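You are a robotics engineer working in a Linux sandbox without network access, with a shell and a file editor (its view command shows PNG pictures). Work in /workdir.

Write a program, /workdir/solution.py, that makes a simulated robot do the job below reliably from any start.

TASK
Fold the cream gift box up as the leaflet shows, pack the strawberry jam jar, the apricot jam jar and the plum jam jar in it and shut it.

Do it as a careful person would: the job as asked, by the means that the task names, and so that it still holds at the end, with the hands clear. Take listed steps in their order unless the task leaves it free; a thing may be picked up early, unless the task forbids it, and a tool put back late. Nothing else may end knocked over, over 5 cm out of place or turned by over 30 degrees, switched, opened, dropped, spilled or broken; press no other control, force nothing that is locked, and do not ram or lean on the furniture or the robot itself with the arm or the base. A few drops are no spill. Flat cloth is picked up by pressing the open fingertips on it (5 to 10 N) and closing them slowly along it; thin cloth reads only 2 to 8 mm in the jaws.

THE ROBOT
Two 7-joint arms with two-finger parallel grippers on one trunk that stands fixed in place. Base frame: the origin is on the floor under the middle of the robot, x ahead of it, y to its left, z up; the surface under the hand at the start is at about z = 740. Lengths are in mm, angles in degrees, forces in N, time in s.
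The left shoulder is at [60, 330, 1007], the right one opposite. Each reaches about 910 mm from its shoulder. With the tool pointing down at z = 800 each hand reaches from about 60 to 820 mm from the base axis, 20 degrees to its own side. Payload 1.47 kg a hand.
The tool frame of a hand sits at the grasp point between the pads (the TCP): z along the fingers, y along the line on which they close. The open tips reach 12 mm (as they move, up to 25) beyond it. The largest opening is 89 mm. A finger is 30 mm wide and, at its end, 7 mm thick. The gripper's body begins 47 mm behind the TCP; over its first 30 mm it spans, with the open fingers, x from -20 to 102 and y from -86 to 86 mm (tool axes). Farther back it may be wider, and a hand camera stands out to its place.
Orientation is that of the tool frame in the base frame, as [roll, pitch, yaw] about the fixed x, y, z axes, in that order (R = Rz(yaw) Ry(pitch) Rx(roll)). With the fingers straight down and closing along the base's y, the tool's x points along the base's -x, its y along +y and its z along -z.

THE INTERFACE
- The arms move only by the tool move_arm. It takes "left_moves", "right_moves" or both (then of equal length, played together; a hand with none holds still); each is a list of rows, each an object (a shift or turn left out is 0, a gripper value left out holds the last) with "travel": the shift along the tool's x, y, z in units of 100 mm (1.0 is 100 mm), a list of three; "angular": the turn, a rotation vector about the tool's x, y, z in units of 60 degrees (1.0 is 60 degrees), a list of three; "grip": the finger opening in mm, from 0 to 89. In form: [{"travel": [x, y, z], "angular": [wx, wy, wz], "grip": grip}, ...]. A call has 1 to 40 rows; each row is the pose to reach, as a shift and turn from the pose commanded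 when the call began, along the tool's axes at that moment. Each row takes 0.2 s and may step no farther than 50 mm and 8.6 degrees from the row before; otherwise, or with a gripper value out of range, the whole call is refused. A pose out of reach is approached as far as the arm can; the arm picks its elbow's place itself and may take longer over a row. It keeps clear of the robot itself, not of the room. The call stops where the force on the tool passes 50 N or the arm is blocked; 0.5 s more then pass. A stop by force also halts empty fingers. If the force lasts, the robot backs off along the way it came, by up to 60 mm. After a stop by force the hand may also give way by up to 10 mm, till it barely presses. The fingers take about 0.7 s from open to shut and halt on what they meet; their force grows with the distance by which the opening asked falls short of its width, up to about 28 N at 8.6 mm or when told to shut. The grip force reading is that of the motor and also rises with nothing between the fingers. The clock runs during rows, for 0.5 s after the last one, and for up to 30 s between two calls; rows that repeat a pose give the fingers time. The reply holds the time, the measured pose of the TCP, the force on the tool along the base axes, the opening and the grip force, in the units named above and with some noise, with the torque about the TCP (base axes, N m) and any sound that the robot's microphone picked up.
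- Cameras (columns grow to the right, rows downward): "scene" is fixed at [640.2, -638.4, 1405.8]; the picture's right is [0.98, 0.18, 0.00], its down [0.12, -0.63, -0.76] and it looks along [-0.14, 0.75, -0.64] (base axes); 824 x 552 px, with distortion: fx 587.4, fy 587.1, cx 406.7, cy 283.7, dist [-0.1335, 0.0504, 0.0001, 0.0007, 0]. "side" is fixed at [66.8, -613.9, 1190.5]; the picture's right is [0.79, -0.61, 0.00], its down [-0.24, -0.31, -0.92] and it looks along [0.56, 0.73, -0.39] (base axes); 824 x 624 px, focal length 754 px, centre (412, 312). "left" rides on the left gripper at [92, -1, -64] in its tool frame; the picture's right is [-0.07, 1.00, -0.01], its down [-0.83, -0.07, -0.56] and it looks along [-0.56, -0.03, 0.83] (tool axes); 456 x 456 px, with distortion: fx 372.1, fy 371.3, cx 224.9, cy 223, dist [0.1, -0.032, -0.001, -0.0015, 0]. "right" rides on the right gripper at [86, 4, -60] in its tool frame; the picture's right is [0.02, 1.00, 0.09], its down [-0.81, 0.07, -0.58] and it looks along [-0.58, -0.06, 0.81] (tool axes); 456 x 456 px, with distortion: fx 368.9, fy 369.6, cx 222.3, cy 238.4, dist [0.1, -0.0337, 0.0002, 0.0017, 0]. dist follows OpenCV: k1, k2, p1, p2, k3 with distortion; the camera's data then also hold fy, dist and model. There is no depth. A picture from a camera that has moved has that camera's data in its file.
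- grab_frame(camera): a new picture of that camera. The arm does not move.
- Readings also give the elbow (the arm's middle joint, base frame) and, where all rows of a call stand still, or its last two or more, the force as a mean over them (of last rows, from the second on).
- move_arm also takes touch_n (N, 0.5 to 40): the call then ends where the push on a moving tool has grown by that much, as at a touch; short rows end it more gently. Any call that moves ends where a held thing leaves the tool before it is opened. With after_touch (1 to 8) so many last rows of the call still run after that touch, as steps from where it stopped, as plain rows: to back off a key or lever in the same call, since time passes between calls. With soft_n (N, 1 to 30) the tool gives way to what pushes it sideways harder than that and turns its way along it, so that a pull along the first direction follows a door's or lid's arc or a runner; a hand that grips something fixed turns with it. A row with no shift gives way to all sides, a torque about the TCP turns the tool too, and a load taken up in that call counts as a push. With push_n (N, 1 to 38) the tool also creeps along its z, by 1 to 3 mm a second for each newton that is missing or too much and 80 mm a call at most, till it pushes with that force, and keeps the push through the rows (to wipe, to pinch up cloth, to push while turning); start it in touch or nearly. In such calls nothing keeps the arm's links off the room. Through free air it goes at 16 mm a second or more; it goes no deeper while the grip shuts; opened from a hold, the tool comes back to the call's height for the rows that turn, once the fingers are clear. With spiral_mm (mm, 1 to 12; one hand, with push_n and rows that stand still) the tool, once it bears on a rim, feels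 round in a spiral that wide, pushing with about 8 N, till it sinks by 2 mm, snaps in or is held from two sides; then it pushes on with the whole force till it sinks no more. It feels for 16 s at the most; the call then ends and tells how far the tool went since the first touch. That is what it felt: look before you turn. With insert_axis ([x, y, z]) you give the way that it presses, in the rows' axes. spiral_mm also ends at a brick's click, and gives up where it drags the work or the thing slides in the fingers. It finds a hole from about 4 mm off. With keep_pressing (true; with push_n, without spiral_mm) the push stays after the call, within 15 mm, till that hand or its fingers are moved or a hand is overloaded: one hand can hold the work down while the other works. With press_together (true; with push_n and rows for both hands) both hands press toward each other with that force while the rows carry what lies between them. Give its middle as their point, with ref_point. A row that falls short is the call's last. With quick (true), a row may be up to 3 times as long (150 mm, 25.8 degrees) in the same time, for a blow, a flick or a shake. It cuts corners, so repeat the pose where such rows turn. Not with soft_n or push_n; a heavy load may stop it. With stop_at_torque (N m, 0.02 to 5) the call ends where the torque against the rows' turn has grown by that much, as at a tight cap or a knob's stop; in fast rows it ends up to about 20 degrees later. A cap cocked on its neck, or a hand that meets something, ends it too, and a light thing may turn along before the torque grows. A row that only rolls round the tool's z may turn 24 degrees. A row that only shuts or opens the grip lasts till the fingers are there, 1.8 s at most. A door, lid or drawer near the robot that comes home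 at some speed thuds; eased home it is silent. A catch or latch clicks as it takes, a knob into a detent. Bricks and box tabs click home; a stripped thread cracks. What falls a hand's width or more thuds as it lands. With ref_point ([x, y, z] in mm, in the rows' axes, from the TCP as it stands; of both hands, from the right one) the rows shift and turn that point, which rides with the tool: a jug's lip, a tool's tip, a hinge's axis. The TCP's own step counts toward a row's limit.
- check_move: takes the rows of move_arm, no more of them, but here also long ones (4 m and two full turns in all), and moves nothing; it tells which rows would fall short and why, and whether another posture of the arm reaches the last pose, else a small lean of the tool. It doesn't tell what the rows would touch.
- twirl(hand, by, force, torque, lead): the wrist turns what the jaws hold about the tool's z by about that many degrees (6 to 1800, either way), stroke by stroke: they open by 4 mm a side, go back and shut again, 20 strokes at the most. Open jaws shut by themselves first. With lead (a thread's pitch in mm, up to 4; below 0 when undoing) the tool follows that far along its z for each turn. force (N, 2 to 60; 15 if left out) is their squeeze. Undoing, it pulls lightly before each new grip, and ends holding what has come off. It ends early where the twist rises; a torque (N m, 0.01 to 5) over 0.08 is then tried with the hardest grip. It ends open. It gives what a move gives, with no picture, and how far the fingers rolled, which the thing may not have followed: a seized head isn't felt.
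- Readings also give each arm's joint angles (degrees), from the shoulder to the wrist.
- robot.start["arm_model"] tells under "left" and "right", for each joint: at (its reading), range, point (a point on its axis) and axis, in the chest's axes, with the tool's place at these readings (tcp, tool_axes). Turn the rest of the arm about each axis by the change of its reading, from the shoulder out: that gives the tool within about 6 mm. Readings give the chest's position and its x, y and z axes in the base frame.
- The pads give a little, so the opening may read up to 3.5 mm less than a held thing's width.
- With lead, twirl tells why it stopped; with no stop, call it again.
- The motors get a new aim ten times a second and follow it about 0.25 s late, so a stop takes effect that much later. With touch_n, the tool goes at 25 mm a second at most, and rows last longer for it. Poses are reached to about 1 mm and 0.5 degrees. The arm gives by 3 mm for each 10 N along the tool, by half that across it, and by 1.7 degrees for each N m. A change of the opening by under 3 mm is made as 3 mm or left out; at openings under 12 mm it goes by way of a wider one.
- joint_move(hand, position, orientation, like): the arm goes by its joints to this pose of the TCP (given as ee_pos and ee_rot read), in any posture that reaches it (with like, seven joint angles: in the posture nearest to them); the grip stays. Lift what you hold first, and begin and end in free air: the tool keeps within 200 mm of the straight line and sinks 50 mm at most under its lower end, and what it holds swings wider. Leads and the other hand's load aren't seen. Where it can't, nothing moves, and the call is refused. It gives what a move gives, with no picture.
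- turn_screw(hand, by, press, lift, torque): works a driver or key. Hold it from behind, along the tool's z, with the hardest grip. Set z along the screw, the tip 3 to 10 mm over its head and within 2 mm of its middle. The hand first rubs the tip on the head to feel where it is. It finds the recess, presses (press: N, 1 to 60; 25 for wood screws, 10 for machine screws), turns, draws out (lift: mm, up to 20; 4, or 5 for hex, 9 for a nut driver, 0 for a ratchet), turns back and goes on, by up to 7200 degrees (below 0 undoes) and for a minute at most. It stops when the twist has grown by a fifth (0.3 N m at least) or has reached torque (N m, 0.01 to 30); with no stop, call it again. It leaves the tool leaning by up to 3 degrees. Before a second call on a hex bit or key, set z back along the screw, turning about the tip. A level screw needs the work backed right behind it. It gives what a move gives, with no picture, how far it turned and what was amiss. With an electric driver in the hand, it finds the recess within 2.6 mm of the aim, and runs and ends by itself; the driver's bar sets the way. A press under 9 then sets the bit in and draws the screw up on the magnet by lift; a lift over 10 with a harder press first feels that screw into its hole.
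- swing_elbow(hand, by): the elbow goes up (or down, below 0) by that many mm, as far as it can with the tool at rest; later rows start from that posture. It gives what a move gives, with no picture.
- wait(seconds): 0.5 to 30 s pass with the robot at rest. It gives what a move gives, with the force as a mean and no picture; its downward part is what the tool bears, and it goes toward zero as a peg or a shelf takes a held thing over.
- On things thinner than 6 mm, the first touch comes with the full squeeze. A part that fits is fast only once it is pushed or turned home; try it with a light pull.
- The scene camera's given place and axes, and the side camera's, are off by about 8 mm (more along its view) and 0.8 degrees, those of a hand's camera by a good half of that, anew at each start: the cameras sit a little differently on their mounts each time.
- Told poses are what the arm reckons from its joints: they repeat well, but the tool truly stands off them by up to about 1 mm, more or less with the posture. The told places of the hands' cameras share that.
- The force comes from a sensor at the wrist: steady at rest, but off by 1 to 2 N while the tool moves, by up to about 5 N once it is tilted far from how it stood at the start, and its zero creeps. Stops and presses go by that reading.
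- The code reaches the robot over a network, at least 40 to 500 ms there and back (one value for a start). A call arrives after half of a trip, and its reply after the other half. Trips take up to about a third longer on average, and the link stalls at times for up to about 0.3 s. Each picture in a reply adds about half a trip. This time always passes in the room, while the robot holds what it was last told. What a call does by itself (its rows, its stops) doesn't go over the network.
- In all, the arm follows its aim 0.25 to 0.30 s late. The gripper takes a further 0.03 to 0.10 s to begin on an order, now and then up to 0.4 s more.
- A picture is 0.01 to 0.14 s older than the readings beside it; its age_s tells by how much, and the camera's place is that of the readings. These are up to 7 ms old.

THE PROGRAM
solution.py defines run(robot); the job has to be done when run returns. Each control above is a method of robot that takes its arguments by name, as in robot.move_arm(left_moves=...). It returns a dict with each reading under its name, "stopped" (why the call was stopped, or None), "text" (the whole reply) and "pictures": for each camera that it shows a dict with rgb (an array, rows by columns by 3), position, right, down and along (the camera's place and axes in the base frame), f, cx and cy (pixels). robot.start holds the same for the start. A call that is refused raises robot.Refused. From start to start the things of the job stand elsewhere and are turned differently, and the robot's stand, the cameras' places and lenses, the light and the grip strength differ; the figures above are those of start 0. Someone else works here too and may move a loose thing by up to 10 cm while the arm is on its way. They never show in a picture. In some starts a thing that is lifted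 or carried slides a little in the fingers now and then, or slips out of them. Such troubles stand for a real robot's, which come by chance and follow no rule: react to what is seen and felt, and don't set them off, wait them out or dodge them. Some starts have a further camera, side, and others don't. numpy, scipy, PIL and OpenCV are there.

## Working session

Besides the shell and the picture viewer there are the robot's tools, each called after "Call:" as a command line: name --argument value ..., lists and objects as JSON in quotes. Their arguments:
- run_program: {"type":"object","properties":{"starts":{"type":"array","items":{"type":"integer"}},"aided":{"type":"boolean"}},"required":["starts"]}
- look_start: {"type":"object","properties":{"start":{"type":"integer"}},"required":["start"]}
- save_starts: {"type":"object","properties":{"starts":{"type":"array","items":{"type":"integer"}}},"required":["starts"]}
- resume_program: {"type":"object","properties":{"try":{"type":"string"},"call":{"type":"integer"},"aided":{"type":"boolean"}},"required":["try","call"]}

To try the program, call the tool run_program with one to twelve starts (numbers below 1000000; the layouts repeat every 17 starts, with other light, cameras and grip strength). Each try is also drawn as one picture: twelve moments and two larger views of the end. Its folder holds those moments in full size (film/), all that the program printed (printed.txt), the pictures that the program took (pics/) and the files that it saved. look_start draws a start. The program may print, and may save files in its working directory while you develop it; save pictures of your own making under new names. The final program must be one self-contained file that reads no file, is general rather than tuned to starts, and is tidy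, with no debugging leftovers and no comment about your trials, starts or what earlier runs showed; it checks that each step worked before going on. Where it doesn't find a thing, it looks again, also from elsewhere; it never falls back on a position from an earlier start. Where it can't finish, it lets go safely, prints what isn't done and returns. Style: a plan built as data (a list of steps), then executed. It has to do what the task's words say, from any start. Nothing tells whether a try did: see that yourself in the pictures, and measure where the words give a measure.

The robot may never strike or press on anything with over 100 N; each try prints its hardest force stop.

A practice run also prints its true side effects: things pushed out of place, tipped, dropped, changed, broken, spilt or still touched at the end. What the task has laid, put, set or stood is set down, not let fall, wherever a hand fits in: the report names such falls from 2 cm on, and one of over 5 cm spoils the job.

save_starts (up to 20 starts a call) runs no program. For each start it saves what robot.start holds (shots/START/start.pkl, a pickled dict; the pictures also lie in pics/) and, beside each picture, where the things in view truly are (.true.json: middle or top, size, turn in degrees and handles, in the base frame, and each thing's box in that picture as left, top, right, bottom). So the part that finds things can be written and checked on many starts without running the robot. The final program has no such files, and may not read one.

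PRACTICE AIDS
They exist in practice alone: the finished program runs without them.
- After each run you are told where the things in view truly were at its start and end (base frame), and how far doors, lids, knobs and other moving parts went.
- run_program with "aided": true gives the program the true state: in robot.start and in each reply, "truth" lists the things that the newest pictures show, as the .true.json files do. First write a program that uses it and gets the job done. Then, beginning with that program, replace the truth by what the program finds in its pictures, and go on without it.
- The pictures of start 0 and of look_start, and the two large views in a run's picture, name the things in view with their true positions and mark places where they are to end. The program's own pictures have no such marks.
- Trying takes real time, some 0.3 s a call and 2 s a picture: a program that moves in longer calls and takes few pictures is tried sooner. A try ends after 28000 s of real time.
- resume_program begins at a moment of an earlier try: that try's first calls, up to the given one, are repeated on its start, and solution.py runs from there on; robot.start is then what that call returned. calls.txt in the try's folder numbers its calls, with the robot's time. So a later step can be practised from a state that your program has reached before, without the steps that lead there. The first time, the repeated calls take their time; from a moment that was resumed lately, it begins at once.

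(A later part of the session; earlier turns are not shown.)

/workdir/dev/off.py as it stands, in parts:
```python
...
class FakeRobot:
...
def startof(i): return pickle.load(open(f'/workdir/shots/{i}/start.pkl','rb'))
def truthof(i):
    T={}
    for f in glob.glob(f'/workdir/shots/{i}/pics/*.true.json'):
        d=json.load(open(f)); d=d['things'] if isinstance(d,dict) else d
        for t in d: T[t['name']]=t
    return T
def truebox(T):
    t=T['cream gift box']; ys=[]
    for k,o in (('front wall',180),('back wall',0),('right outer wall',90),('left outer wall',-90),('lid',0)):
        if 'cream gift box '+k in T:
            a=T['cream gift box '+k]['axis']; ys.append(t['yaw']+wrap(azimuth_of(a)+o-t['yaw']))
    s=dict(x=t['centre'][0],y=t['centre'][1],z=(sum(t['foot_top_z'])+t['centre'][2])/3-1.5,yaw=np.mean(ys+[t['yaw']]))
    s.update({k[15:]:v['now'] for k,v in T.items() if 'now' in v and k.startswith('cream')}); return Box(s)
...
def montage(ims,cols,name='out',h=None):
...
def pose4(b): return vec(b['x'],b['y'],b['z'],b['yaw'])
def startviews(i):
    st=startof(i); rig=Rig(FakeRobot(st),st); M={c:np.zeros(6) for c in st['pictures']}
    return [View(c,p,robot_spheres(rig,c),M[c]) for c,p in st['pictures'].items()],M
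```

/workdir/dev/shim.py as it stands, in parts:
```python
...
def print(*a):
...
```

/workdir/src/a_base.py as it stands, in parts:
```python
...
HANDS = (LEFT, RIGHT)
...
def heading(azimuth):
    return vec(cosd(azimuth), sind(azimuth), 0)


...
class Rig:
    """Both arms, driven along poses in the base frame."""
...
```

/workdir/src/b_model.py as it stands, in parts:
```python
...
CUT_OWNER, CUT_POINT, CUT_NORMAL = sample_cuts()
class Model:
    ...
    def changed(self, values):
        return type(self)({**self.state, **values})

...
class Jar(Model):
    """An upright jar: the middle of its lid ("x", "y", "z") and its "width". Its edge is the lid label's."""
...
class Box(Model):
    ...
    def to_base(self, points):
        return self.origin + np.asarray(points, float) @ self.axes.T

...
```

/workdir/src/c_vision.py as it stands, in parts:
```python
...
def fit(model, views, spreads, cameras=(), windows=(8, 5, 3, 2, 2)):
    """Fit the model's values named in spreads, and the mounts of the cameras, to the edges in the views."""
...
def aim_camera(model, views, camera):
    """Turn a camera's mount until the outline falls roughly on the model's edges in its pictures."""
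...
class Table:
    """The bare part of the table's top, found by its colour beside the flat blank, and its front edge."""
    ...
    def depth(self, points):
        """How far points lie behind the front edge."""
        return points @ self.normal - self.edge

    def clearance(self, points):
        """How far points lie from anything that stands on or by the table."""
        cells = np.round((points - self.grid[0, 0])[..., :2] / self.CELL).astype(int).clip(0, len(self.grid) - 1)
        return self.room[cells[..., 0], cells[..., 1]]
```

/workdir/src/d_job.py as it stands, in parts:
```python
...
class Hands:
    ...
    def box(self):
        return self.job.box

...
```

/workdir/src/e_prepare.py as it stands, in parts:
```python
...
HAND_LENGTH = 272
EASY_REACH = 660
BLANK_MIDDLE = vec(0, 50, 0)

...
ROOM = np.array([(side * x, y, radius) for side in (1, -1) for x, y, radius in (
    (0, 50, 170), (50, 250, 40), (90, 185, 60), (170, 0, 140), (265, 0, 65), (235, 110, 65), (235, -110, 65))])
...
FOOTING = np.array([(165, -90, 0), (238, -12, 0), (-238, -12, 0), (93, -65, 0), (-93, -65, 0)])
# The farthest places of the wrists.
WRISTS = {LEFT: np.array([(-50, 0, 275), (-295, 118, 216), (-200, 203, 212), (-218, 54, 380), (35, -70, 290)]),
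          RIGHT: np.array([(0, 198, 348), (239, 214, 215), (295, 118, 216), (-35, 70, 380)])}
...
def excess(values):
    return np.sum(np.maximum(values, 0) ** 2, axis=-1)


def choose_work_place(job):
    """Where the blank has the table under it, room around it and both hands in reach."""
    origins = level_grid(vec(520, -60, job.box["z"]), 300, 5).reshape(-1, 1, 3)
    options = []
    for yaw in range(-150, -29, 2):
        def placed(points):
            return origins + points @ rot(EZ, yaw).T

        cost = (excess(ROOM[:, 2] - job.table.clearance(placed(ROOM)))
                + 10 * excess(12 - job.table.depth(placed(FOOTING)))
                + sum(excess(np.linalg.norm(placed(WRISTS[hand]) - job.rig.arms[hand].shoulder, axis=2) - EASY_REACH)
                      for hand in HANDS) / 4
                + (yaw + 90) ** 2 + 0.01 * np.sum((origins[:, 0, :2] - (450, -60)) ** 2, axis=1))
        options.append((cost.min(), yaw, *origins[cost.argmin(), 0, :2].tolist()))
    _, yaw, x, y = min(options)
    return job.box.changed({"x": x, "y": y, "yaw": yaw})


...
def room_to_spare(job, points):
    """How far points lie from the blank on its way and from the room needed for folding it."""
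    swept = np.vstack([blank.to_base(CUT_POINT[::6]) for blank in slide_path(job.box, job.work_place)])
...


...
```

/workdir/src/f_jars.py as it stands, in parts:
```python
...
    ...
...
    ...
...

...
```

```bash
    centres = job.work_place.to_base(ROOM)[:, :2]
    return np.minimum(cKDTree(swept[:, :2]).query(points[:, :2])[0] - 15,
                      np.min(np.linalg.norm(points[:, None, :2] - centres, axis=2) - ROOM[:, 2], axis=1))


def parking_place(job, jar, hand):
    """The best spot near the jar at which it is out of the way."""
    spots = level_grid(jar.origin, 400, 8).reshape(-1, 3)
    others = np.array([other.origin for other in job.jars if other is not jar])
    reach = np.linalg.norm((spots - job.rig.arms[hand].shoulder)[:, :2], axis=1)
    lacking = [45 - room_to_spare(job, spots), 100 - job.table.clearance(spots), 50 - job.table.depth(spots),
               85 - cKDTree(others).query(spots)[0], reach - 720, 420 - reach]
    return spots[np.argmin(excess(np.transpose(lacking)) + np.linalg.norm(spots - jar.origin, axis=1))].astype(float)


def clear_jars(hands):
    """Set aside the jars that stand in the way."""
    job = hands.job
    for _ in range(5):
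        spare = room_to_spare(job, np.array([jar.origin for jar in job.jars]))
        if spare.min() > 25:
            return
        carry = Carry(job, job.jars[spare.argmin()])
        carry.pick()
        carry.set_aside(parking_place(job, carry.jar, carry.hand))


def slide_blank(hands):
    """Slide the blank to the work place under the fingertips, and feel the table's height."""
    job, rig = hands.job, hands.rig
    job.locate(job.look())
    path = slide_path(job.box, job.work_place)
    axes = down(45 - path[0]["yaw"] / 2 - path[-1]["yaw"] / 2)
    hands.fly(BLANK_MIDDLE + 90 * EZ, axes, 80)
    job.box = job.box.changed({"z": job.box["z"] + hands.touch(BLANK_MIDDLE + (CARD + 1) * EZ, axes, 80) - CARD})
    poses = [Pose(blank.to_base(BLANK_MIDDLE) * (1, 1, 0) + rig.aim[hands.name].position[2] * EZ, blank.axes @ axes, 80)
             for blank in path]
    rig.move({hands.name: [pose._replace(position=pose.position - 3.5 * EZ) for pose in poses]}, step=12, turn=4.5, rest=1)
    job.box = path[-1].changed({"z": job.box["z"], "yaw": wrap(path[-1]["yaw"])})
    hands.shift((0, 0, 40), step=15)
    Hands(job, *HANDS).fly((170, -30, 220), down(-130), 89)
    job.locate(job.look())
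    if np.linalg.norm((job.box.origin - job.work_place.origin)[:2]) > 12 or abs(job.box["yaw"] - job.work_place["yaw"]) > 3:
        raise Setback("the blank did not follow the hand")


def calibrate(hands):
    """See the flat blank from all sides, to learn exactly how the cameras sit."""
    job = hands.job
    views = job.look()
    for point, axes in (((150, 130, 200), FROM_BACK), ((150, 20, 50), down(20)), ((200, 0, 170), FROM_SIDE)):
        hands.fly(point, axes, 89)
        views += job.look(HANDS)
    job.box = fit(job.box, views, {"x": 5, "y": 5, "z": 0.05, "yaw": 2}, job.mounts, (10, 6, 4, 3, 2, 2))
E
cat > src/f_jars.py <<'E'


# ---------------------------------------------------------------- steps: the jars

GRIP_DEPTH = 13
GRIP_LEAN = 20


class Carry:
    """One jar on its way from the table to another place."""

    def __init__(self, job, jar):
        self.job, self.rig, self.jar = job, job.rig, jar
        self.hand = min(HANDS, key=lambda hand: np.linalg.norm(jar.origin - job.rig.arms[hand].shoulder))
        self.width = jar["width"]

    def pose(self, lid, azimuth, height, opening):
        """The hand at a height above its grip on a jar with its lid at that place."""
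        axes = lean(down(azimuth), azimuth, GRIP_LEAN)
        return Pose(lid + (height - GRIP_DEPTH) * EZ - (finger_reach(self.width) - 3) * axes[:, 2], axes, opening)

    def best_azimuth(self, lid):
        """The side from which the fingers miss the other jars and the arm stands well."""
        job, shoulder = self.job, self.rig.arms[self.hand].shoulder
        others = np.array([jar.origin for jar in job.jars + job.packed if jar is not self.jar])
        inward = azimuth_of(shoulder - lid)

        def cost(turn):
            azimuth = inward + turn
            fingers = lid + np.outer((36, -36), heading(azimuth + 90))
            wrist = lid + HAND_LENGTH * sind(GRIP_LEAN) * heading(azimuth)
            reach = np.linalg.norm((wrist - shoulder)[:2])
            return excess(vec(4 * (48 - cKDTree(others).query(fingers)[0].min()), reach - EASY_REACH,
                              (400 - reach) / 3, 70 - job.table.clearance(wrist))) + abs(turn + 45 * SIGN[self.hand]) / 4

        return inward + min((-SIGN[self.hand] * turn for turn in range(35, 326, 5)), key=cost)

    def go(self, poses, **options):
        return self.rig.move({self.hand: poses}, **options)

    def update(self, jar):
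        self.job.jars[self.job.jars.index(self.jar)] = self.jar = jar

    def holds(self):
        return self.rig.pose(self.hand).opening > 0.75 * self.width

    def rise(self, height):
        """Go straight up until the TCP is that high over the table."""
        aim = self.rig.aim[self.hand]
        lacking = self.job.box["z"] + height - aim.position[2]
        if lacking > 1:
            self.go([aim._replace(position=aim.position + lacking * EZ)])

    def approach(self):
        """Come down over the jar, looking at each height whether it still stands there."""
        heights = [150, 40]
        for _ in range(9):
            azimuth = self.best_azimuth(self.jar.origin)
            self.rig.travel({self.hand: self.pose(self.jar.origin, azimuth, heights[0], self.width + 20)})
            seen = self.job.find_jar_again(self.jar, self.job.look([self.hand] if heights[0] < 200 else None))
            if seen is None:
                heights = [260, 150, 40] if heights[0] >= 150 else [150, 40]
                continue
            moved = np.linalg.norm(seen.origin - self.jar.origin)
            self.update(seen)
            heights = heights[1:] if moved < 12 else [150, 40]
            if not heights:
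                return azimuth
            if moved >= 12:
                self.rise(120)
        raise Setback("a jar is no longer to be seen")

    def pick(self):
        azimuth, lid = self.approach(), self.jar.origin
        self.go([self.pose(lid, azimuth, 27, self.width + 20)])
        blocked = self.go([self.pose(lid, azimuth, 0, self.width + 20)], step=5, touch_n=6)
        if not blocked:
            self.go([self.pose(lid, azimuth, 0, 0)])
        if blocked or not self.holds():
            raise Setback("the fingers missed the jar")
        self.width = self.rig.pose(self.hand).opening + 1.3
        self.go([self.pose(lid, azimuth, height, 0) for height in (8, 60)], step=20)
        self.check_hold()

    def check_hold(self):
        if not self.holds():
            x, y, _ = self.rig.pose(self.hand).position
            self.update(self.jar.changed({"x": x, "y": y}))
            raise Setback("the jar slipped out of the fingers")

    def set_down(self, lid, azimuth):
        self.check_hold()
        self.go([self.pose(lid, azimuth, 12, 0)], step=20, rest=1)
        self.go([self.pose(lid, azimuth, -6, 0)], step=2, touch_n=2)
        self.go([self.rig.aim[self.hand]._replace(opening=self.width + 6)], rest=1)
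        self.go([self.pose(lid, azimuth, 30, self.width + 6)], step=15)
        self.update(self.jar.changed(dict(zip("xyz", lid))))

    def set_aside(self, lid):
        azimuth = self.best_azimuth(lid)
        self.rig.travel({self.hand: self.pose(lid, azimuth, 60, 0)}, quick=False)
        self.set_down(lid, azimuth)
        self.rise(220)

    def set_in_box(self, spot):
        box = self.job.box
        lid, azimuth = box.to_base((*spot, self.jar["z"] - box["z"] + CARD)), box["yaw"] - 90
        gate = box.to_base((200 * SIGN[self.hand], -25, JAR_HEIGHT))
        before = lid - 15 * box.axes[:, 1]
        self.rig.travel({self.hand: self.pose(gate, azimuth, 85, 0)}, quick=False)
        self.check_hold()
        self.go([self.pose(before, azimuth, 80, 0), self.pose(lid, azimuth, 50, 0)], step=30)
        self.set_down(lid, azimuth)
        self.job.jars.remove(self.jar)
        self.job.packed.append(self.jar)
        self.go([self.pose(before, azimuth, 80, self.width + 6), self.pose(gate, azimuth, 100, self.width + 6)])


def pack_jar(hands, spot):
    job = hands.job
    carry = Carry(job, min(job.jars, key=lambda jar: np.linalg.norm(jar.origin - job.box.origin)))
    carry.pick()
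    carry.set_in_box(spot)
E
cat > src/g_fold.py <<'E'


# ---------------------------------------------------------------- steps: folding
# A crease springs back to about half of the angle that it was bent to, so each one is overbent.

FRONT, BACK = -1, 1
END_NAME = {FRONT: "front", BACK: "back"}
PAD = 16
ARM_STIFFNESS = 2.2


def view_from_side(hands):
    hands.fly((200, 0, 110), FROM_SIDE, 60)


def view_from_front(hands):
    hands.fly((180, -80, 110), down(-100), 60)


def hold_down(hands, x, opening, force):
    hands.stop_pressing(50)
    hands.fly((x, 0, 55), FROM_SIDE, opening)
    hands.touch(vec(x, 0, CARD), FROM_SIDE, opening, 2.5)
    hands.press(force)


def hold_inside(hands):
    """Nudge the lid back with the hand and press on the base between the raised walls."""
    hands.fly((60, -65, 85), FROM_SIDE, 30)
    hands.go([((60, -4, 85), FROM_SIDE, 30)], step=25)
    hands.touch(vec(60, -4, CARD), FROM_SIDE, 30, 2.5)
    hands.press(22)


def leave_hold(hands, out):
    hands.stop_pressing(90)
    hands.shift((out, -20, 0))
    view_from_front(hands)


def hold_side_wall(hands):
    axes = lean(FROM_FRONT, -90, 30)
    hands.fly((170, -30, 85), axes, 26)
    hands.go([(point, axes, 26) for point in ((90, -20, 85), (89.8, -8, 50), (89.8, -8, 30))])
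    hands.go([((89.8, -8, 30), axes)])
    hands.shift((0, 0, -2), step=1, rest=1)
    if hands.rig.pose(hands.name).opening < 6:
        raise Setback("the fingers missed the side wall")


def leave_side_wall(hands):
    hands.shift((0, 0, 2), 26, rest=3)
    hands.shift((0, -12, 60))
    hands.shift((100, -20, 10))
    view_from_front(hands)


def rub_up_edge(hands, edge, path, force=7):
    """Push a pad against a cut edge that lies on the table and carry it up along a path of (in, up)."""
    def at(inward, up):
        return vec(edge[0] + PAD - inward, edge[1], up), FROM_SIDE

    hands.fly(*at(-9, 40))
    level = hands.touch(*at(-9, 0)) - 0.2
    unloaded, give = hands.force()[0], force / ARM_STIFFNESS
    inward = give
    for _ in range(4):
        hands.go([at(inward, level)], step=3, rest=1)
        lacking = force - (hands.force()[0] - unloaded)
        if abs(lacking) < 1.8:
            break
        inward += lacking / ARM_STIFFNESS
    hands.go([at(inward + more, level + up) for more, up in path], step=7, rest=1)
    hands.go([at(-12, path[-1][1])], step=12)
    hands.shift((0, 0, 20))


def bend_ear(hands, end):
    path = [(51 - 51 * cosd(a) + 2.5 * sind(a), 51 * sind(a) + 2.5 * cosd(a) - 2.5) for a in np.linspace(0, 45, 8)[1:]]
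    rub_up_edge(hands, (140, 78 * end), path)
    view_from_side(hands)


def bend_side(hands):
    rub_up_edge(hands, (212, 0), [(0.6, 10), (3, 21), (6.5, 32), (11.5, 42), (21, 52)])
    hands.fly((230, -80, 90), down(-100), 60)


def raise_wall(hands, end, angle):
    """Get a finger under the bent ear, pinch it and swing its wall up."""
    axes = rot(EY, 35) @ lean(down(90 * end), 90 * end, 30)
    grip = vec(90, 78 * end, CARD / 2) + 24 * vec(cosd(55), 0, sind(55))
    beneath = grip + 2 * vec(sind(55), 0, -cosd(55))

    def under(point, opening=44):
        return point, axes, opening, (0, end * opening / 2, 0)

    def raised(by):
        return swung(grip, axes, (0, HALF_DEPTH * end, CARD / 2), end * EX, by)

    hands.fly(*under((150, 78 * end, 45)))
    hands.go([under((143, 78 * end, 12)), under((130, 78 * end, 13))]
             + [under(beneath, opening) for opening in (44, 34, 24, 14, 6)] + [(grip, axes)], step=12, rest=3)
    if hands.rig.pose(hands.name).opening < 0.5:
        raise Setback("the fingers missed the ear")
    hands.go([raised(by) for by in range(5, angle + 1, 5)], rest=1)
    point, turned = raised(angle / 2)
    hands.go([raised(by) for by in np.linspace(angle, angle / 2, 5)[1:]]
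             + [(point, turned, 30)] * 3 + [(point - 50 * turned[:, 2], turned, 30)])
    hands.shift((50, 0, 20))
    view_from_side(hands)


def push_until_hard(hands, pushing, spot):
    """Fold a wall on inward until it lies almost on the base."""
    for angle in range(148, 190, 5):
        hands.go([pushing(angle)], step=3, rest=2)
        if np.linalg.norm(hands.force()) > 40 or hands.tip(spot)[2] < 13:
            return


def pad_on_flap(angle, length, overlap):
    """Where (out, up) from its hinge a pad's corner is that pushes a flap's rim to the angle."""
    if angle <= 90:
        return length * cosd(angle) + 1.5 * sind(angle), max(5, 1.5 + length * sind(angle) - overlap)
    return point_on_flap(angle, length - overlap)


def point_on_flap(angle, radius):
    """A point (out, up) of a flap's outer face."""
    return radius * cosd(angle) + 1.5 * sind(angle), 1.5 + radius * sind(angle) - 1.5 * cosd(angle)


def crease_back_wall(hands):
    """Pull the lid upright by its rim, then slide down behind it and overbend the back wall."""
    spot = (PAD, 0, 0)

    def pulling(angle):
        out, up = pad_on_flap(angle, 218, 25)
        return (0, HALF_DEPTH + out, up), lean(FROM_FRONT, -90, np.interp(angle, (30, 70, 90, 110), (15, 0, 0, -15))), 50, spot

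    def pushing(angle, radius=53, opening=0):
        out, up = point_on_flap(angle, radius)
        return (0, HALF_DEPTH + out, up), lean(FROM_FRONT, 90, np.interp(angle, (122, 137, 160), (25, 18, 10))), opening, spot

    hands.fly((150, 40, 210), down(-110), 50)
    hands.fly((0, 255, 165), lean(FROM_FRONT, -90, 20), 50, spot)
    hands.go([((0, 268, 85), lean(FROM_FRONT, -90, 15), 50, spot)] + [pulling(angle) for angle in range(30, 111, 10)])
    hands.go([pushing(118, 130, 30), pushing(120, 80), pushing(122), pushing(130), pushing(140)], step=20)
    push_until_hard(hands, pushing, spot)
    hands.go([pushing(150), pushing(135), pushing(125, 55), pushing(115, 130), pulling(100), pulling(85),
              ((0, 72, 235), FROM_FRONT, 50, spot)], rest=2)
    hands.fly((60, -100, 235), FROM_FRONT, 60)


def crease_front_wall(hands):
    spot, x = (-PAD, 0, 0), -30

    def pushing(angle):
        out, up = pad_on_flap(angle, WALL_HEIGHT, np.interp(angle, (40, 90, 130), (9, 7, 8)))
        return (x, -HALF_DEPTH - out, up), lean(FROM_FRONT, -90, np.interp(angle, (90, 130), (0, 20))), 0, spot

    hands.fly((x, -120, 90), FROM_FRONT, 0, spot)
    hands.go([((x, -112, 30), FROM_FRONT, 0, spot)] + [pushing(angle) for angle in range(40, 141, 10)], step=15)
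    push_until_hard(hands, pushing, spot)
    hands.go([pushing(angle) for angle in range(150, 74, -15)] + [((x, -80, 75), FROM_FRONT, 0, spot)], rest=2)
    hands.fly((150, -120, 110), FROM_FRONT, 60)


def fold_ear(hands, end):
    """Sweep the ear round its hinge from behind, and on until it lies almost against its wall."""
    outside = lean(FROM_FRONT, 0, 42)
    inside = lean(outside, -90, 14) if end == BACK else outside

    def at(x, inward, z=14, axes=outside):
        return (x, end * (57.5 - inward), z), axes

    hands.fly(*at(185, -60, 40))
    hands.go([at(160, -60), at(113, -60)], step=25)
    hands.go([at(116, -50), at(126, -34), at(131, -16), at(129, 0), at(123, 13), at(113, 24, 15), at(97, 32, 17, inside),
              at(80, 41, 18, inside), at(64, 38, 18, inside), at(59, 29, 18, inside)], step=14, rest=1)
    hands.go([at(62, 38, 22, inside), at(66, 40, 78, inside), at(170, 40, 78)], step=25)
    view_from_front(hands)


def raise_side(hands):
    """Slip a finger under the bent side panel and swing it upright."""
    def at(x, z):
        return (x, -2, z), lean(FROM_FRONT, 0, 40), 24, (0, -12, 0)

    def raised(angle, radius=104):
        return at(SIDE_HINGE + radius * cosd(angle), 1.5 + radius * sind(angle))

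    hands.fly(*at(226, 40))
    hands.go([at(224, 6.5), at(212, 6.5), at(200, 7)] + [raised(angle) for angle in range(10, 101, 10)], step=20)
    hands.go([raised(85), raised(70), raised(55), raised(50, 150)], step=30)
    hands.fly((205, -70, 130), down(-110), 60)


def roll_side(hands):
    """Push the side upright, roll its inner wall over the ears and squeeze both walls together."""
    def pushing(x, z, opening=56):
        return (x, -4, z), down(np.interp(x, (90, 200), (-90, -115))), opening, (0, opening / 2 + 5, 0)

    def raising(angle):
        return pushing(SIDE_HINGE + 102 * cosd(angle), 1.5 + 102 * sind(angle), np.interp(angle, (45, 85), (16, 56)))

    def rolling(outer, roll):
        top = WALL_HEIGHT * heading(outer)[:2] + WALL_TOP * heading(outer + roll / 2)[:2]
        return pushing(*(top + point_on_flap(outer + roll, 45) + (SIDE_HINGE, 0)))

    def astride(inner, outer, z):
        return ((inner + outer) / 2, -4, z), FROM_FRONT, outer - inner

    hands.fly(*pushing(205, 120, 16))
    hands.go([pushing(205, 68, 16)] + [raising(angle) for angle in range(42, 93, 10)] + [rolling(87, 30)], step=20)
    hands.go([rolling(85, roll) for roll in (45, 60, 75, 90)], step=7)
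    if hands.go([astride(*place) for place in ((51, 104, 61), (52, 102, 53), (53, 100, 46), (57, 98, 33),
                                               (60, 98, 25), (63, 98, 17))], step=4, rest=1, touch_n=15):
        raise Setback("the inner wall jammed")
    hands.go([astride(*place) for place in ((67, 97, 16), (71, 96, 16.5), (75, 95.5, 17), (79, 95, 17.5),
                                            (83, 95, 18), (89.8, 89.8, 18))], step=1, rest=4)
    thickness = hands.rig.pose(hands.name).opening
    hands.go([((89.8, -4, z), FROM_FRONT, 24) for z in (18, 18, 18, 80)], rest=1)
    if not 7 < thickness < 13:
        raise Setback("the inner wall did not come down")
    hands.go([((88, -4, 75), FROM_FRONT)], rest=2)
    hands.go([((86, -4, 66), FROM_FRONT), ((86, -4, 55), FROM_FRONT)], step=2, rest=1)
    hands.go([((86, -4, 80), FROM_FRONT)])
    view_from_front(hands)


def bend_wings(hands):
    """Pinch the wings of the upright lid from above and turn them forward."""
    axes, grip = lean(FROM_MIDDLE, 0, 22), vec(116, 54, 128)

    def turned(angle):
        return swung(grip, axes, (WING_HINGE, 54, 0), -EZ, angle)

    hands.fly((230, -30, 210), axes, 30)
    hands.fly((150, 54, 200), axes, 30)
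    hands.go([(grip, axes, 30)])
    hands.go([(grip, axes)])
    hands.go([turned(angle) for angle in range(8, 97, 8)])
    point, axes_at_rest = turned(50)
    hands.go([turned(angle) for angle in range(90, 49, -8)] + [(point, axes_at_rest, 30)] * 3
             + [(point - 45 * axes_at_rest[:, 2], axes_at_rest, 30)])


def crease_wings(hands):
    """Take each wing and the lid between the fingers and close the wing onto the lid."""
    axes = lean(FROM_MIDDLE, 0, 55)

    def at(x, front, back):
        return (x, front, 126), axes, back - front, (PAD, (front - back) / 2, 0)

    def closed(angle, radius, back):
        return at(82.5 + radius * cosd(angle), 56 - radius * sind(angle), back)

    hands.fly(*at(150, 25, 70))
    hands.go([at(125, 27, 70), closed(50, 38, 68), closed(75, 37, 68), closed(100, 35, 66)], step=10)
    hands.go([closed(120, 35, 65), closed(140, 34, 63), closed(160, 33, 61), at(50, 52, 60)], step=6, rest=2)
    hands.go([closed(150, 33, 62), closed(120, 35, 66), closed(95, 40, 68), at(110, 14, 70), at(190, 14, 70)], step=15)
    hands.fly((190, -70, 170), down(-100), 60)


def on_flap(lid, flap, along):
    """A point (Y, Z) of the tuck flap's outer face, or with a flap angle of 0 and along below 0, of the lid's."""
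    hinge = vec(57.5, 59.3) + LID_LENGTH * heading(90 + lid)[:2]
    return hinge + along * heading(90 + lid + flap)[:2] + 1.5 * heading(lid + flap)[:2]


def bend_flap(hands):
    """Press on the tuck flap's top edge and carry it forward and down."""
    axes, lid = down(-110), hands.box["lid"] + 1.36 * (hands.box["back wall"] - 90)
    y, z = on_flap(lid, 0, FLAP_LENGTH)
    hands.fly((150, -40, 245), axes)
    hands.go([((0, y, 240), axes)])
    offset = hands.touch(vec(0, y, z - 1), axes) - z

    def bent(more, flap):
        return (0, *on_flap(lid + more, flap, FLAP_LENGTH) + (0, offset)), axes

    hands.go([bent(3, 15), bent(6, 30), bent(8, 45)], step=5)
    hands.go([bent(10, 60), bent(12, 75), bent(13, 88)], step=7)
    hands.go([bent(10, 70), bent(7, 50)])
    hands.shift((0, 0, 30))
    hands.fly((110, 0, 240), FROM_SIDE, 50)


def back_the_box(hands):
    """Set the fingertips behind the back wall, so that it can't give way."""
    axes = lean(down(42), 42, 50)
    hands.fly((220, 20, 130), axes)
    hands.go([((150, 95, 90), axes), ((65, 95, 45), axes), ((45, 85, 37), axes)])
    hands.go([((45, 64, 37), axes)], step=3)


def leave_back(hands):
    axes = lean(down(42), 42, 50)
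    hands.go([((45, 85, 37), axes), ((150, 95, 110), axes)], step=20)
    hands.fly((200, 0, 170), FROM_SIDE, 60)


def shut_lid(hands):
    """With one finger on the flap and one on the lid, steer the flap in behind the front wall, then press."""
    x = -35

    def steering(lid, flap, along=32, squeeze=0):
        front = on_flap(lid, flap, along)
        span = on_flap(lid, 0, -34) - squeeze * heading(lid)[:2] - front
        tilt, opening = (azimuth_of(span), np.linalg.norm(span)) if azimuth_of(span) > -18 else (-18, 52)
        return Tip((x, *front), lean(FROM_SIDE, -90, tilt), opening, (0, opening / 2, 0))

    def pressing(lid, tilt):
        return (x, *on_flap(lid, 0, -34)), lean(FROM_SIDE, -90, tilt), 48, (0, -24, 0)

    first = steering(0, 46, 29)
    hands.fly(*first._replace(point=(x, first.point[1], 230)))
    hands.go([steering(0, 48, 29), steering(8, 60, 30), steering(18, 72, 31), steering(32, 84)], step=10)
    for lid, flap in ((42, 94), (52, 106), (58, 115), (64, 118), (70, 115), (74, 106)):
        hands.go([steering(lid, flap, squeeze=1)], step=5, rest=1)
    for lid, tilt in ((76, 20), (80, 6), (86, -5), (91, -8)):
        hands.go([pressing(lid, tilt)], step=4, rest=1)
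    hands.shift((0, 0, 40), step=10, rest=3)
    hands.shift((0, 0, 90))
    hands.fly((170, 0, 190), FROM_SIDE, 60)
E
cat > src/h_plan.py <<'E'


# ---------------------------------------------------------------- the plan

Step = namedtuple("Step", "name hands action arguments folds checks back", defaults=((), None, {}, 0))
Step.__doc__ = """An action of some hands. After a step with folds (panels and their usual angles) the box is
found anew, and the panels in checks must lie in their ranges. A failed step is taken up again, back steps earlier."""

TRIES = 3


def end_wall_steps(end, angle):
    wall, ear = f"{END_NAME[end]} wall", f"right {END_NAME[end]} ear"
    return [
        Step(f"bend the {ear} up", [RIGHT], bend_ear, [end], {ear: 21}, {ear: (12, 70)}),
        Step(f"raise the {wall}", [RIGHT], raise_wall, [end, angle], {wall: 0.46 * angle, ear: 32},
             {wall: (0.3 * angle, 80)}, back=1),
    ]


def overbend_step(end, action):
    wall = f"{END_NAME[end]} wall"
    ears = {f"{side} {END_NAME[end]} ear": -43 for side in HANDS}
    return Step(f"fold the {wall} upright", [RIGHT], action, [], {wall: 98, **ears}, {wall: (84, 120)})


def side_steps(side):
    outer, top, inner = f"{side} outer wall", f"{side} wall top", f"{side} inner wall"
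    ears = {end: f"{side} {END_NAME[end]} ear" for end in (FRONT, BACK)}
    return [Step(f"fold the {ear} in", [side], fold_ear, [end], {ear: 83}, {ear: (68, 115)}) for end, ear in ears.items()] + [
        Step(f"bend the {side} side up", [side], bend_side, [], {outer: 1, top: 10, inner: 2}, {top: (4, 60)}),
        Step(f"raise the {side} side", [side], raise_side, [], {outer: 45, top: 12, inner: 4}, {outer: (28, 80)}, back=1),
        Step(f"roll the {inner} in", [side], roll_side, [],
             {outer: 90, top: 89, inner: 91, ears[FRONT]: 90, ears[BACK]: 90, "front wall": 89, "back wall": 89},
             {outer: (83, 97)}),
    ]


PLAN = [
    Step("find the blank and the jars", HANDS, survey),
    Step("set aside the jars that are in the way", HANDS, clear_jars),
    Step("slide the blank to the work place", [RIGHT], slide_blank),
    Step("measure the blank closely", HANDS, calibrate),
    Step("hold the base down", [LEFT], hold_down, [50, 60, 20], {}),
    *end_wall_steps(BACK, 65),
    *end_wall_steps(FRONT, 85),
    Step("hold the left side down", [LEFT], hold_down, [194, 85, 28], {"lid": 0, "tuck flap": 0}),
    overbend_step(BACK, crease_back_wall),
    overbend_step(FRONT, crease_front_wall),
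    Step("hold the base between the walls", [RIGHT], hold_inside),
    Step("let go of the left side", [LEFT], leave_hold, [0], {"back wall": 89}, {"back wall": (70, 110)}),
    *side_steps(LEFT),
    Step("hold the left wall", [LEFT], hold_side_wall),
    Step("let go of the base", [RIGHT], leave_hold, [130], {}),
    *side_steps(RIGHT),
    Step("let go of the left wall", [LEFT], leave_side_wall, [], {}),
    Step("pack the first jar", HANDS, pack_jar, [(0, 24)], {}),
    Step("pack the second jar", HANDS, pack_jar, [(35, -16)], {}),
    Step("pack the third jar", HANDS, pack_jar, [(-35, -16)], {}),
    Step("bend the lid's wings", HANDS, bend_wings, [], {"left lid wing": 48, "right lid wing": 48},
         {"left lid wing": (25, 100), "right lid wing": (25, 100)}),
    Step("fold the lid's wings", HANDS, crease_wings, [], {"left lid wing": 91, "right lid wing": 91, "lid": 3},
         {"left lid wing": (80, 110), "right lid wing": (80, 110)}),
    Step("bend the tuck flap", [RIGHT], bend_flap, [], {"tuck flap": 45, "lid": 6}, {"tuck flap": (33, 80)}),
    Step("back the box", [LEFT], back_the_box, [], {}),
    Step("shut the lid", [RIGHT], shut_lid, [], {"lid": 90, "tuck flap": 89}, {"lid": (86, 100)}),
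    Step("take the hands away", [LEFT], leave_back, [], {"lid": 90}, {"lid": (86, 100)}),
]


def take_step(job, step):
    step.action(Hands(job, *step.hands), *step.arguments)
    if step.folds is not None:
        job.locate(job.look(), step.folds, step.checks)
    for panel, (low, high) in step.checks.items():
        if not low <= job.box[panel] <= high:
            raise Setback(f"the {panel} stands at {job.box[panel]:.0f} degrees")


def run(robot):
    job = Job(robot)
    for step in PLAN:
        take_step(job, step)
E
python3 - <<'E'
s=open('/workdir/src/a_base.py').read()
s=s.replace("from scipy.spatial.transform","from scipy.spatial import cKDTree\nfrom scipy.spatial.transform")
s=s.replace('''    def move(self, paths''','''    def settle(self):
        self.reply = self.robot.wait(seconds=0.5)

    def move(self, paths''')
open('/workdir/src/a_base.py','w').write(s)
E
cat > dev/shim.py <<'E'


# ======================= dev shim
import pickle, builtins, time, traceback, os
np.set_printoptions(precision=1, suppress=True, linewidth=220)
_log = open('log.txt', 'w'); _det = open('detail.txt', 'w')
def print(*a):
    builtins.print(*a, file=_log, flush=True); builtins.print(*a, file=_det, flush=True)
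def short(k): return ''.join(w[0] for w in k.split())
class Spy:
    def __init__(s, robot):
        s.r = robot; s.start = robot.start; s.Refused = robot.Refused; s.n = 0; s.npic = 0; s.T = {}; s.fresh = {}; s.job = None; s.note(robot.start)
    def note(s, rep):
        tr = rep.get('truth') or []
        for t in tr['things'] if isinstance(tr, dict) else tr:
            s.T[t['name'].replace('cream gift box ', '')] = s.fresh[t['name'].replace('cream gift box ', '')] = t
    def box(s):
        T = s.fresh
        if 'cream gift box' not in T: return None
        t = T['cream gift box']; ys = [t['yaw']]
        for k, o in (('front wall', 180), ('back wall', 0), ('right outer wall', 90), ('left outer wall', -90), ('lid', 0)):
            if k in T: ys.append(t['yaw'] + wrap(azimuth_of(T[k]['axis']) + o - t['yaw']))
        return Box(dict(x=t['centre'][0], y=t['centre'][1], z=(sum(t['foot_top_z']) + t['centre'][2]) / 3 - 1.5, yaw=np.mean(ys), tilt=t['tilt'], **{k: v['now'] for k, v in T.items() if 'now' in v and k in PANEL_INDEX}))
    def __getattr__(s, name):
        def call(**kw):
            rep = getattr(s.r, name)(**kw); s.n += 1
            if name == 'grab_frame': s.npic += 1; rep['pictures'][kw['camera']]['call'] = s.n
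            else: s.fresh = {}
            s.note(rep)
            if name != 'grab_frame' and s.job:
                job = s.job; job.rig.reply = rep; out = f"  [{s.n}] {rep['time']:.0f}"
                for h in HANDS:
                    H = Hands(job, h); mv = '*' if h + '_moves' in kw else ' '
                    out += f" |{mv}{h[0]} {H.tip() if job.box else job.rig.pose(h).position} F{H.force() if job.box else ''} g{rep[h + '_grip_width']}"
                b = s.box()
                if b: out += ' ' + ' '.join(f"{short(k)}={v:.0f}" for k, v in sorted(b.state.items()) if k in PANEL_INDEX and abs(v) > 1.5) + ' @%d,%d,%d/%.1f/%d' % (b['x'], b['y'], b['z'], b['yaw'], b['tilt'])
                builtins.print(re.sub(' +', ' ', out), file=_det, flush=True)
                s.trace.append((s.n, {h: (rep[h + '_joint angles'], rep[h + '_elbow'], rep[h + '_ee_pos'], rep[h + '_ee_rot'], rep[h + '_grip_width']) for h in HANDS}))
                for k, v in rep.items():
                    if not k.startswith(('left_', 'right_', 'chest', 'text', 'time', 'truth', 'pictures', 'arm_model')) and 'joints allow' not in k and v:
                        quiet = k == 'stopped' and ('changed by as' in v or 'held thing' in v)
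                        builtins.print('   !!', s.n, k, v, file=_det, flush=True) if quiet else print('   !!', s.n, k[:150], str(v)[:150])
            return rep
        return call
    trace = []
_locate = Job.locate; LOCS = []
def pose4(b): return vec(b['x'], b['y'], b['z'], b['yaw'])
def compare(job, keys=()):
    t = job.robot.box(); b = job.box
    out = ' '.join(f"{short(k)}={b[k]:.0f}" + (f"({t[k]:.0f})" if t and k in t.state else '') for k in PANEL_INDEX if k in keys or t and k in t.state and abs(t[k] - b[k]) > 5)
    return (f"err{wrap(pose4(b) - pose4(t))} " if t else f"{pose4(b)} ") + out
def locate(self, views, expected=None, unsure=()):
    prior = self.box.state; t0 = time.time(); _locate(self, views, expected, unsure); t = self.robot.box(); n, a = agreement(self.box, views)
    LOCS.append(dict(step=self.stepname, prior=prior, expected=expected, unsure=list(unsure), truth=t and t.state, got=self.box.state, views=[(v.camera, v.picture.get('call'), v.spheres, v.mount.copy()) for v in views]))
    pickle.dump(LOCS, open('locs.pkl', 'wb'))
    print(re.sub(' +', ' ', f"     loc {n} {a:.2f} {compare(self, unsure)}"))
    if CFG.get('truth') and t: self.box = self.box.changed({k: v for k, v in t.state.items() if k in PANEL_INDEX and abs(v - self.box[k]) > 4 or k in ('x', 'y', 'yaw') and abs(wrap(v - self.box[k])) > 2})
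Job.locate = locate
_take = take_step; SAVED = {}
def take_step(job, step):
    i = [s is step for s in PLAN].index(True); job.stepname = step.name
    SAVED[job.robot.n] = (i, dict(box=job.box and job.box.state, work=job.work_place and job.work_place.state, jars=[j.state for j in job.jars], packed=[j.state for j in job.packed], presses=dict(job.presses), mounts={k: v.copy() for k, v in job.mounts.items()}, aim={h: tuple(p) for h, p in job.rig.aim.items()}))
    pickle.dump(dict(steps=SAVED, table=job.table and job.table.__dict__, start={k: v for k, v in job.start0.items() if k in ('arm_model', 'chest position')}, trace=Spy.trace), open('state.pkl', 'wb'))
    if i >= CFG.get('stop', 99): raise SystemExit
    print(f"{i} [{job.robot.n}] t={job.rig.reply['time']:.0f} {step.name}")
    try: _take(job, step)
    except Setback as e:
        print('   SETBACK', str(e)[:200])
        if CFG.get('halt'): job.look(); raise SystemExit
        raise
    if step.action in (survey, calibrate): print('    ', compare(job), 'work', pose4(job.work_place), 'jars', *[j.origin[:2].round() for j in job.jars])
_init = Job.__init__
def init(self, robot):
    global FIRST
    spy = Spy(robot); self.start0 = robot.start
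    if RESUME:
        import base64, zlib
        R = pickle.loads(zlib.decompress(base64.b64decode(RESUME))); i, S = R['state']; self.start0 = R['start']
        spy.start = {**robot.start, **R['start'], 'pictures': S['mounts']}
        if 'left_ee_pos' not in robot.start: spy.start = {**robot.wait(seconds=.5), **R['start'], 'pictures': S['mounts']}; R['n'] += 1
        _init(self, spy); spy.n = R['n']
        self.mounts = S['mounts']; self.box = Box(S['box']); self.work_place = Box(S['work']); self.jars = [Jar(j) for j in S['jars']]; self.packed = [Jar(j) for j in S['packed']]; self.presses = S['presses']
        self.table = Table.__new__(Table); self.table.__dict__.update(R['table']); self.rig.aim = {h: Pose(*p) for h, p in S['aim'].items()}
        del PLAN[:CFG.get('first', i)]
    else: _init(self, spy)
    spy.job = self
Job.__init__ = init
_run = run
def run(robot):
    try: _run(robot); print('END')
    except SystemExit: print('HALT')
    except Exception: print(traceback.format_exc()[-1200:])
E
cat > dev/mk.py <<'E'
"""mk.py [final] | [key=value ...] [resume=runs/X:step]"""
import sys, glob, pickle, base64, zlib, py_compile
src=''.join(open(f).read() for f in sorted(glob.glob('/workdir/src/[a-z]_*.py')))
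if sys.argv[1:]!=['final']:
    cfg=dict(a.split('=') for a in sys.argv[1:]); res=None; extra=cfg.pop('extra',None)
    if 'resume' in cfg:
        d,st=cfg.pop('resume').split(':'); d=glob.glob(f'/workdir/runs/{d}*')[0]; S=pickle.load(open(d+'/state.pkl','rb'))
        n=int(st); print('resume',d,'call',n,'step',S['steps'][n][0])
        res=base64.b64encode(zlib.compress(pickle.dumps(dict(state=S['steps'][n],table=S['table'],start=S['start'],n=n)))).decode()
    src+=f"\nCFG={ {k:int(v) for k,v in cfg.items()} }\nRESUME={res!r}\n"+open('/workdir/dev/shim.py').read()+(open(f'/workdir/dev/{extra}.py').read() if extra else '')
open('/workdir/solution.py','w').write(src); py_compile.compile('/workdir/solution.py',doraise=True)
E
python3 dev/mk.py truth=1 halt=1; grep -m3 "pinch" -A1 runs/024_start0/log.txt | head -3 | cut -c1-100; python3 - <<'E'
import numpy as np
for l in open('/workdir/runs/024_start0/states.txt').readlines()[14:17]:
    d=eval(l); print(d['right_grip_width'],d['right_grasp_force'])
for l in open('/workdir/runs/024_start0/states.txt').readlines()[8:11]:
    d=eval(l); print(d['right_grip_width'],d['right_grasp_force'])
E
```

```text
[15] 32.3 pinch |l [-49.6   0.4   3.1] F[-3.   -2.58 19.63] |r [103.7  77.9  21.6] F[1.17 1.03 1.05]
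[16] 35.9 raise |l [-49.1   0.6   3.1] F[-2.14 -1.87 19.  ] |r [104.1  48.5  29.4] F[1.68 0.75 2.6 ]
--
43.7 0.1
3.1 24.8
3.1 24.4
0.0 21.2
0.0 21.3
0.0 22.2
```

```bash
cd /workdir/dev && cat > t9.py <<'E'
from off import *
class J: pass
def build(i):
    V,M=startviews(i); TT=truthof(i); T=truebox(TT); st=startof(i)
    for c in M: aim_camera(T,V,c)
    b=fit(T,V,dict(x=.1,y=.1,z=.03,yaw=.3),list(M),(14,10,8,5,3,2,2,2))
    jars=[Jar(dict(x=t['centre'][0],y=t['centre'][1],z=t['foot_top_z'][1],width=t['size'][0])) for n,t in TT.items() if 'jar' in n and 'goal' not in n]
    j=J(); j.box=b; j.jars=jars; j.packed=[]; j.table=Table(V,b,jars); j.rig=Rig(FakeRobot(st),st); return j
if __name__=='__main__':
  ims=[]; s=.27; px=lambda p:(int((650-p[1])*s),int((1100-p[0])*s))
  for i in range(17):
    j=build(i+17 if i in (0,) else i); j.work_place=w=choose_work_place(j)
    Y,X=np.meshgrid(np.arange(650,-750,-1/s),np.arange(1100,150,-1/s)); P=np.stack([X,Y,X*0],-1)
    im=np.zeros(X.shape+(3,),np.uint8); im[j.table.clearance(P)>0]=60; im[(j.table.clearance(P)>0)&(j.table.depth(P)>0)]=(60,90,120)
    for p in j.box.to_base(CUT_POINT): cv2.circle(im,px(p),0,(160,160,160))
    for p in w.to_base(CUT_POINT): cv2.circle(im,px(p),0,(255,255,255))
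    for p,r in zip(w.to_base(ROOM),ROOM[:,2]): cv2.circle(im,px(p),int(r*s),(0,120,0))
    for q in j.jars: cv2.circle(im,px(q.origin),6,(0,0,255),-1)
    for k in range(5):
        sp=room_to_spare(j,np.array([q.origin for q in j.jars]))
        if sp.min()>25: break
        c=Carry(j,j.jars[sp.argmin()]); p=parking_place(j,c.jar,c.hand); o=c.jar.origin
        cv2.line(im,px(o),px(p),(0,255,255)); cv2.circle(im,px(p),6,(0,255,255))
        for e in (o,p): cv2.line(im,px(e),px(e+90*heading(c.best_azimuth(e))),(255,100,0))
        c.update(c.jar.changed(dict(x=p[0],y=p[1])))
    print(i,pose4(w),k,*[np.linalg.norm(w.to_base(WRISTS[h])-j.rig.arms[h].shoulder,axis=1).round() for h in HANDS],round((ROOM[:,2]-j.table.clearance(w.to_base(ROOM))).max()),round(j.table.depth(w.to_base(FOOTING)).min()))
    cv2.putText(im,str(i),(5,20),0,.6,(0,255,255),2); ims.append(im)
  montage(ims,5)
E
python3 -W ignore t9.py
```

```text
0 [442.5  -22.5  740.17 -90.  ] 3 [488. 506. 607. 470. 498.] [662. 603. 503. 579.] 0 23
1 [412.5   27.5  735.17 -90.  ] 3 [434. 474. 568. 429. 440.] [661. 581. 478. 587.] 0 32
2 [497.5  -67.5  738.17 -90.  ] 2 [559. 567. 673. 535. 568.] [692. 654. 559. 599.] 5 10
3 [432.5   -7.5  746.83 -90.  ] 2 [471. 494. 594. 459. 481.] [661. 594. 493. 581.] 0 102
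4 [417.5    7.5  739.17 -90.  ] 2 [450. 479. 577. 439. 459.] [655. 582. 480. 578.] 2 68
5 [407.5   47.5  743.17 -94.  ] 1 [421. 488. 575. 438. 417.] [660. 560. 453. 596.] 0 44
6 [432.5    7.5  735.17 -90.  ] 0 [462. 494. 591. 452. 469.] [667. 597. 495. 588.] 0 12
7 [487.5   67.5  742.83 -98.  ] 3 [484. 587. 665. 527. 456.] [730. 622. 513. 666.] 8 12
8 [387.5   97.5  740.17 -98.  ] 3 [381. 490. 562. 427. 362.] [664. 533. 423. 615.] 0 37
9 [407.5   37.5  742.17 -88.  ] 3 [422. 458. 553. 417. 433.] [667. 588. 484. 592.] 2 46
10 [ 602.5  -127.5   738.17 -106.  ] 4 [691. 768. 857. 714. 663.] [752. 690. 588. 666.] 19 3
11 [447.5  -37.5  746.17 -90.  ] 3 [501. 513. 616. 481. 513.] [660. 606. 507. 575.] 0 28
12 [402.5   42.5  739.17 -82.  ] 1 [411. 422. 522. 388. 434.] [676. 613. 512. 593.] 5 12
13 [402.5  -17.5  748.83 -92.  ] 2 [455. 476. 576. 442. 468.] [627. 554. 452. 552.] 0 82
14 [507.5  -12.5  737.17 -82.  ] 3 [529. 527. 634. 498. 545.] [734. 704. 609. 636.] 6 12
15 [ 552.5  -232.5   747.83 -102.  ] 4 [719. 734. 840. 702. 716.] [694. 678. 589. 593.] 15 -1
16 [457.5   22.5  730.17 -84.  ] 3 [470. 488. 589. 449. 482.] [706. 653. 554. 618.] 5 13
```

View /workdir/dev/v/out.png

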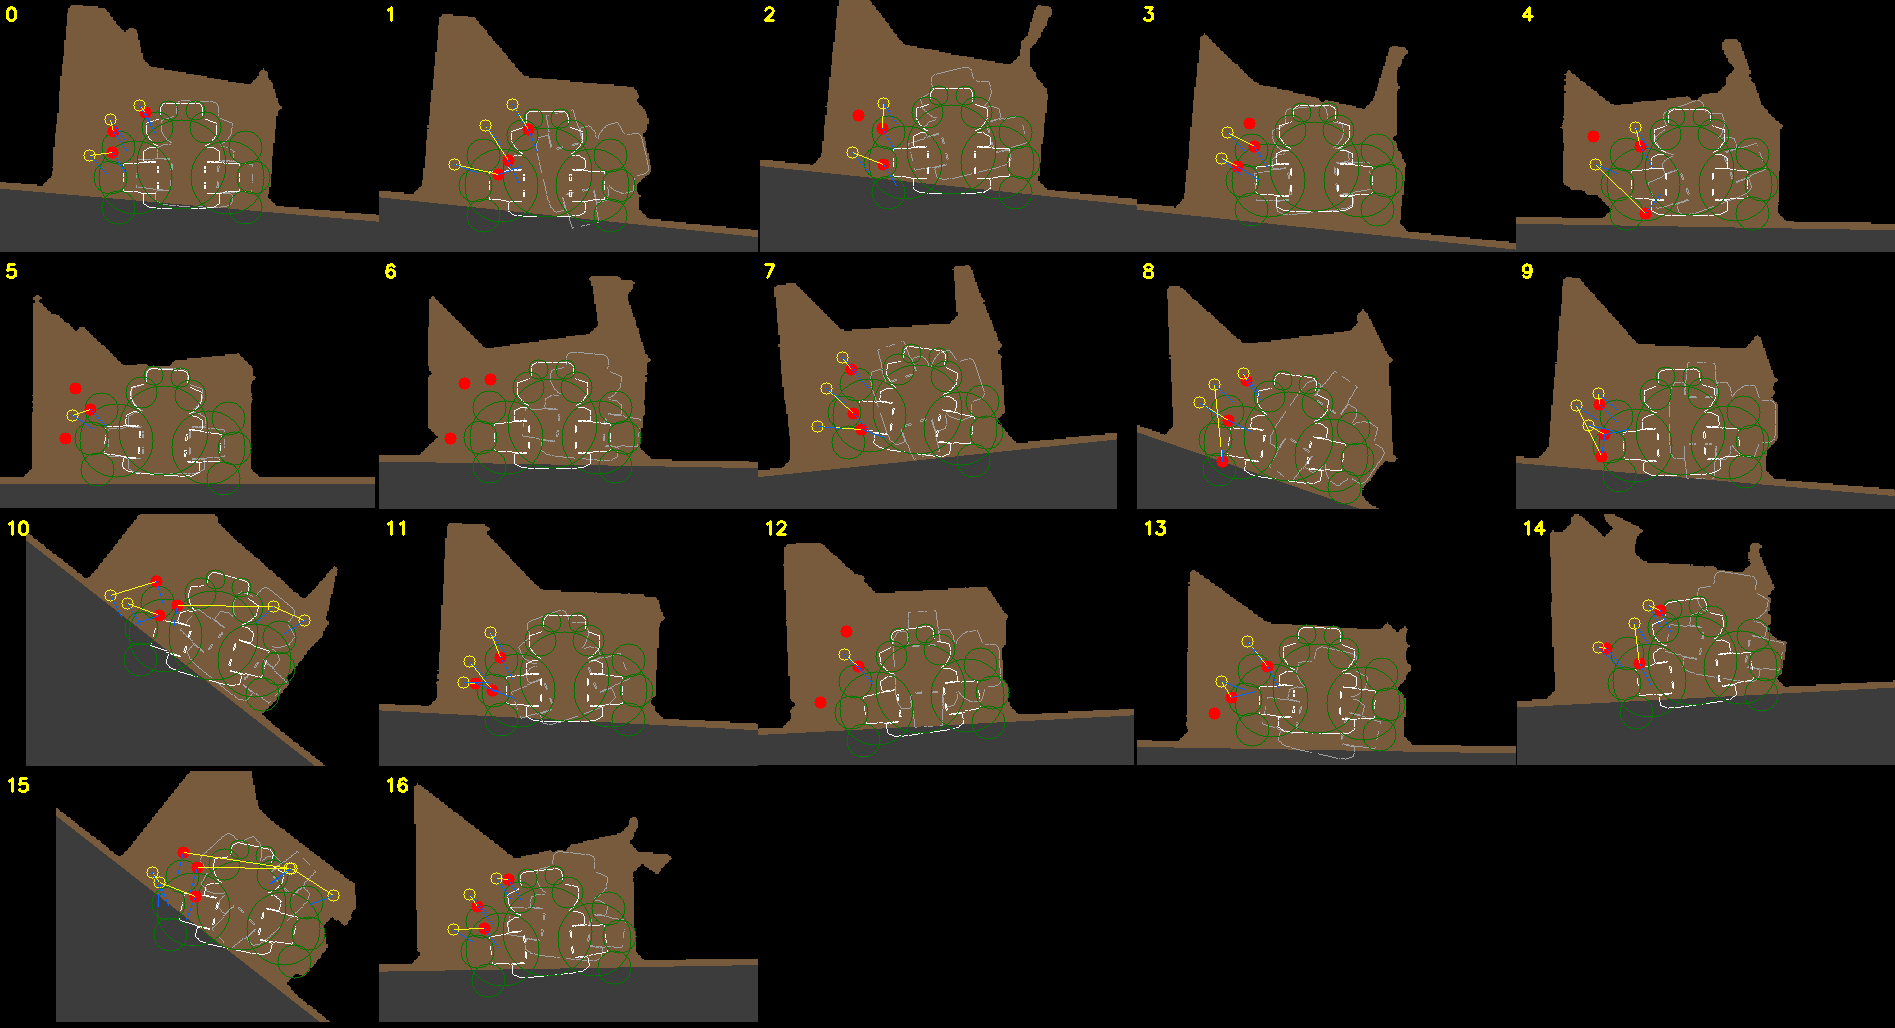

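```bash
cd /workdir && python3 - <<'E'
s=open('src/e_prepare.py').read()
s=s.replace('''                + sum(excess(np.linalg.norm(placed(WRISTS[hand]) - job.rig.arms[hand].shoulder, axis=2) - EASY_REACH)
                      for hand in HANDS) / 4
''','''                + (excess(reach - EASY_REACH) + excess(CRAMPED_REACH - reach)) / 4
''').replace('''        cost = (excess(ROOM''','''        reach = np.hstack([np.linalg.norm(placed(WRISTS[hand]) - job.rig.arms[hand].shoulder, axis=2) for hand in HANDS])
        cost = (excess(ROOM''').replace("EASY_REACH = 660\n","EASY_REACH = 670\nCRAMPED_REACH = 280\n").replace("(35, -70, 290)]","(35, -70, 290),\n                         (-330, -118, 216)]").replace("The farthest places","The farthest and nearest places")
open('src/e_prepare.py','w').write(s)
E
python3 dev/mk.py truth=1 halt=1; cat > dev/lg.sh <<'E'
# lg.sh run tail
cd /workdir; for d in runs/$1*; do echo "== $d"; tail -n ${2:-200} $d/log.txt | cut -c1-${3:-230}; done; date
E
```

```text
(no output)
```

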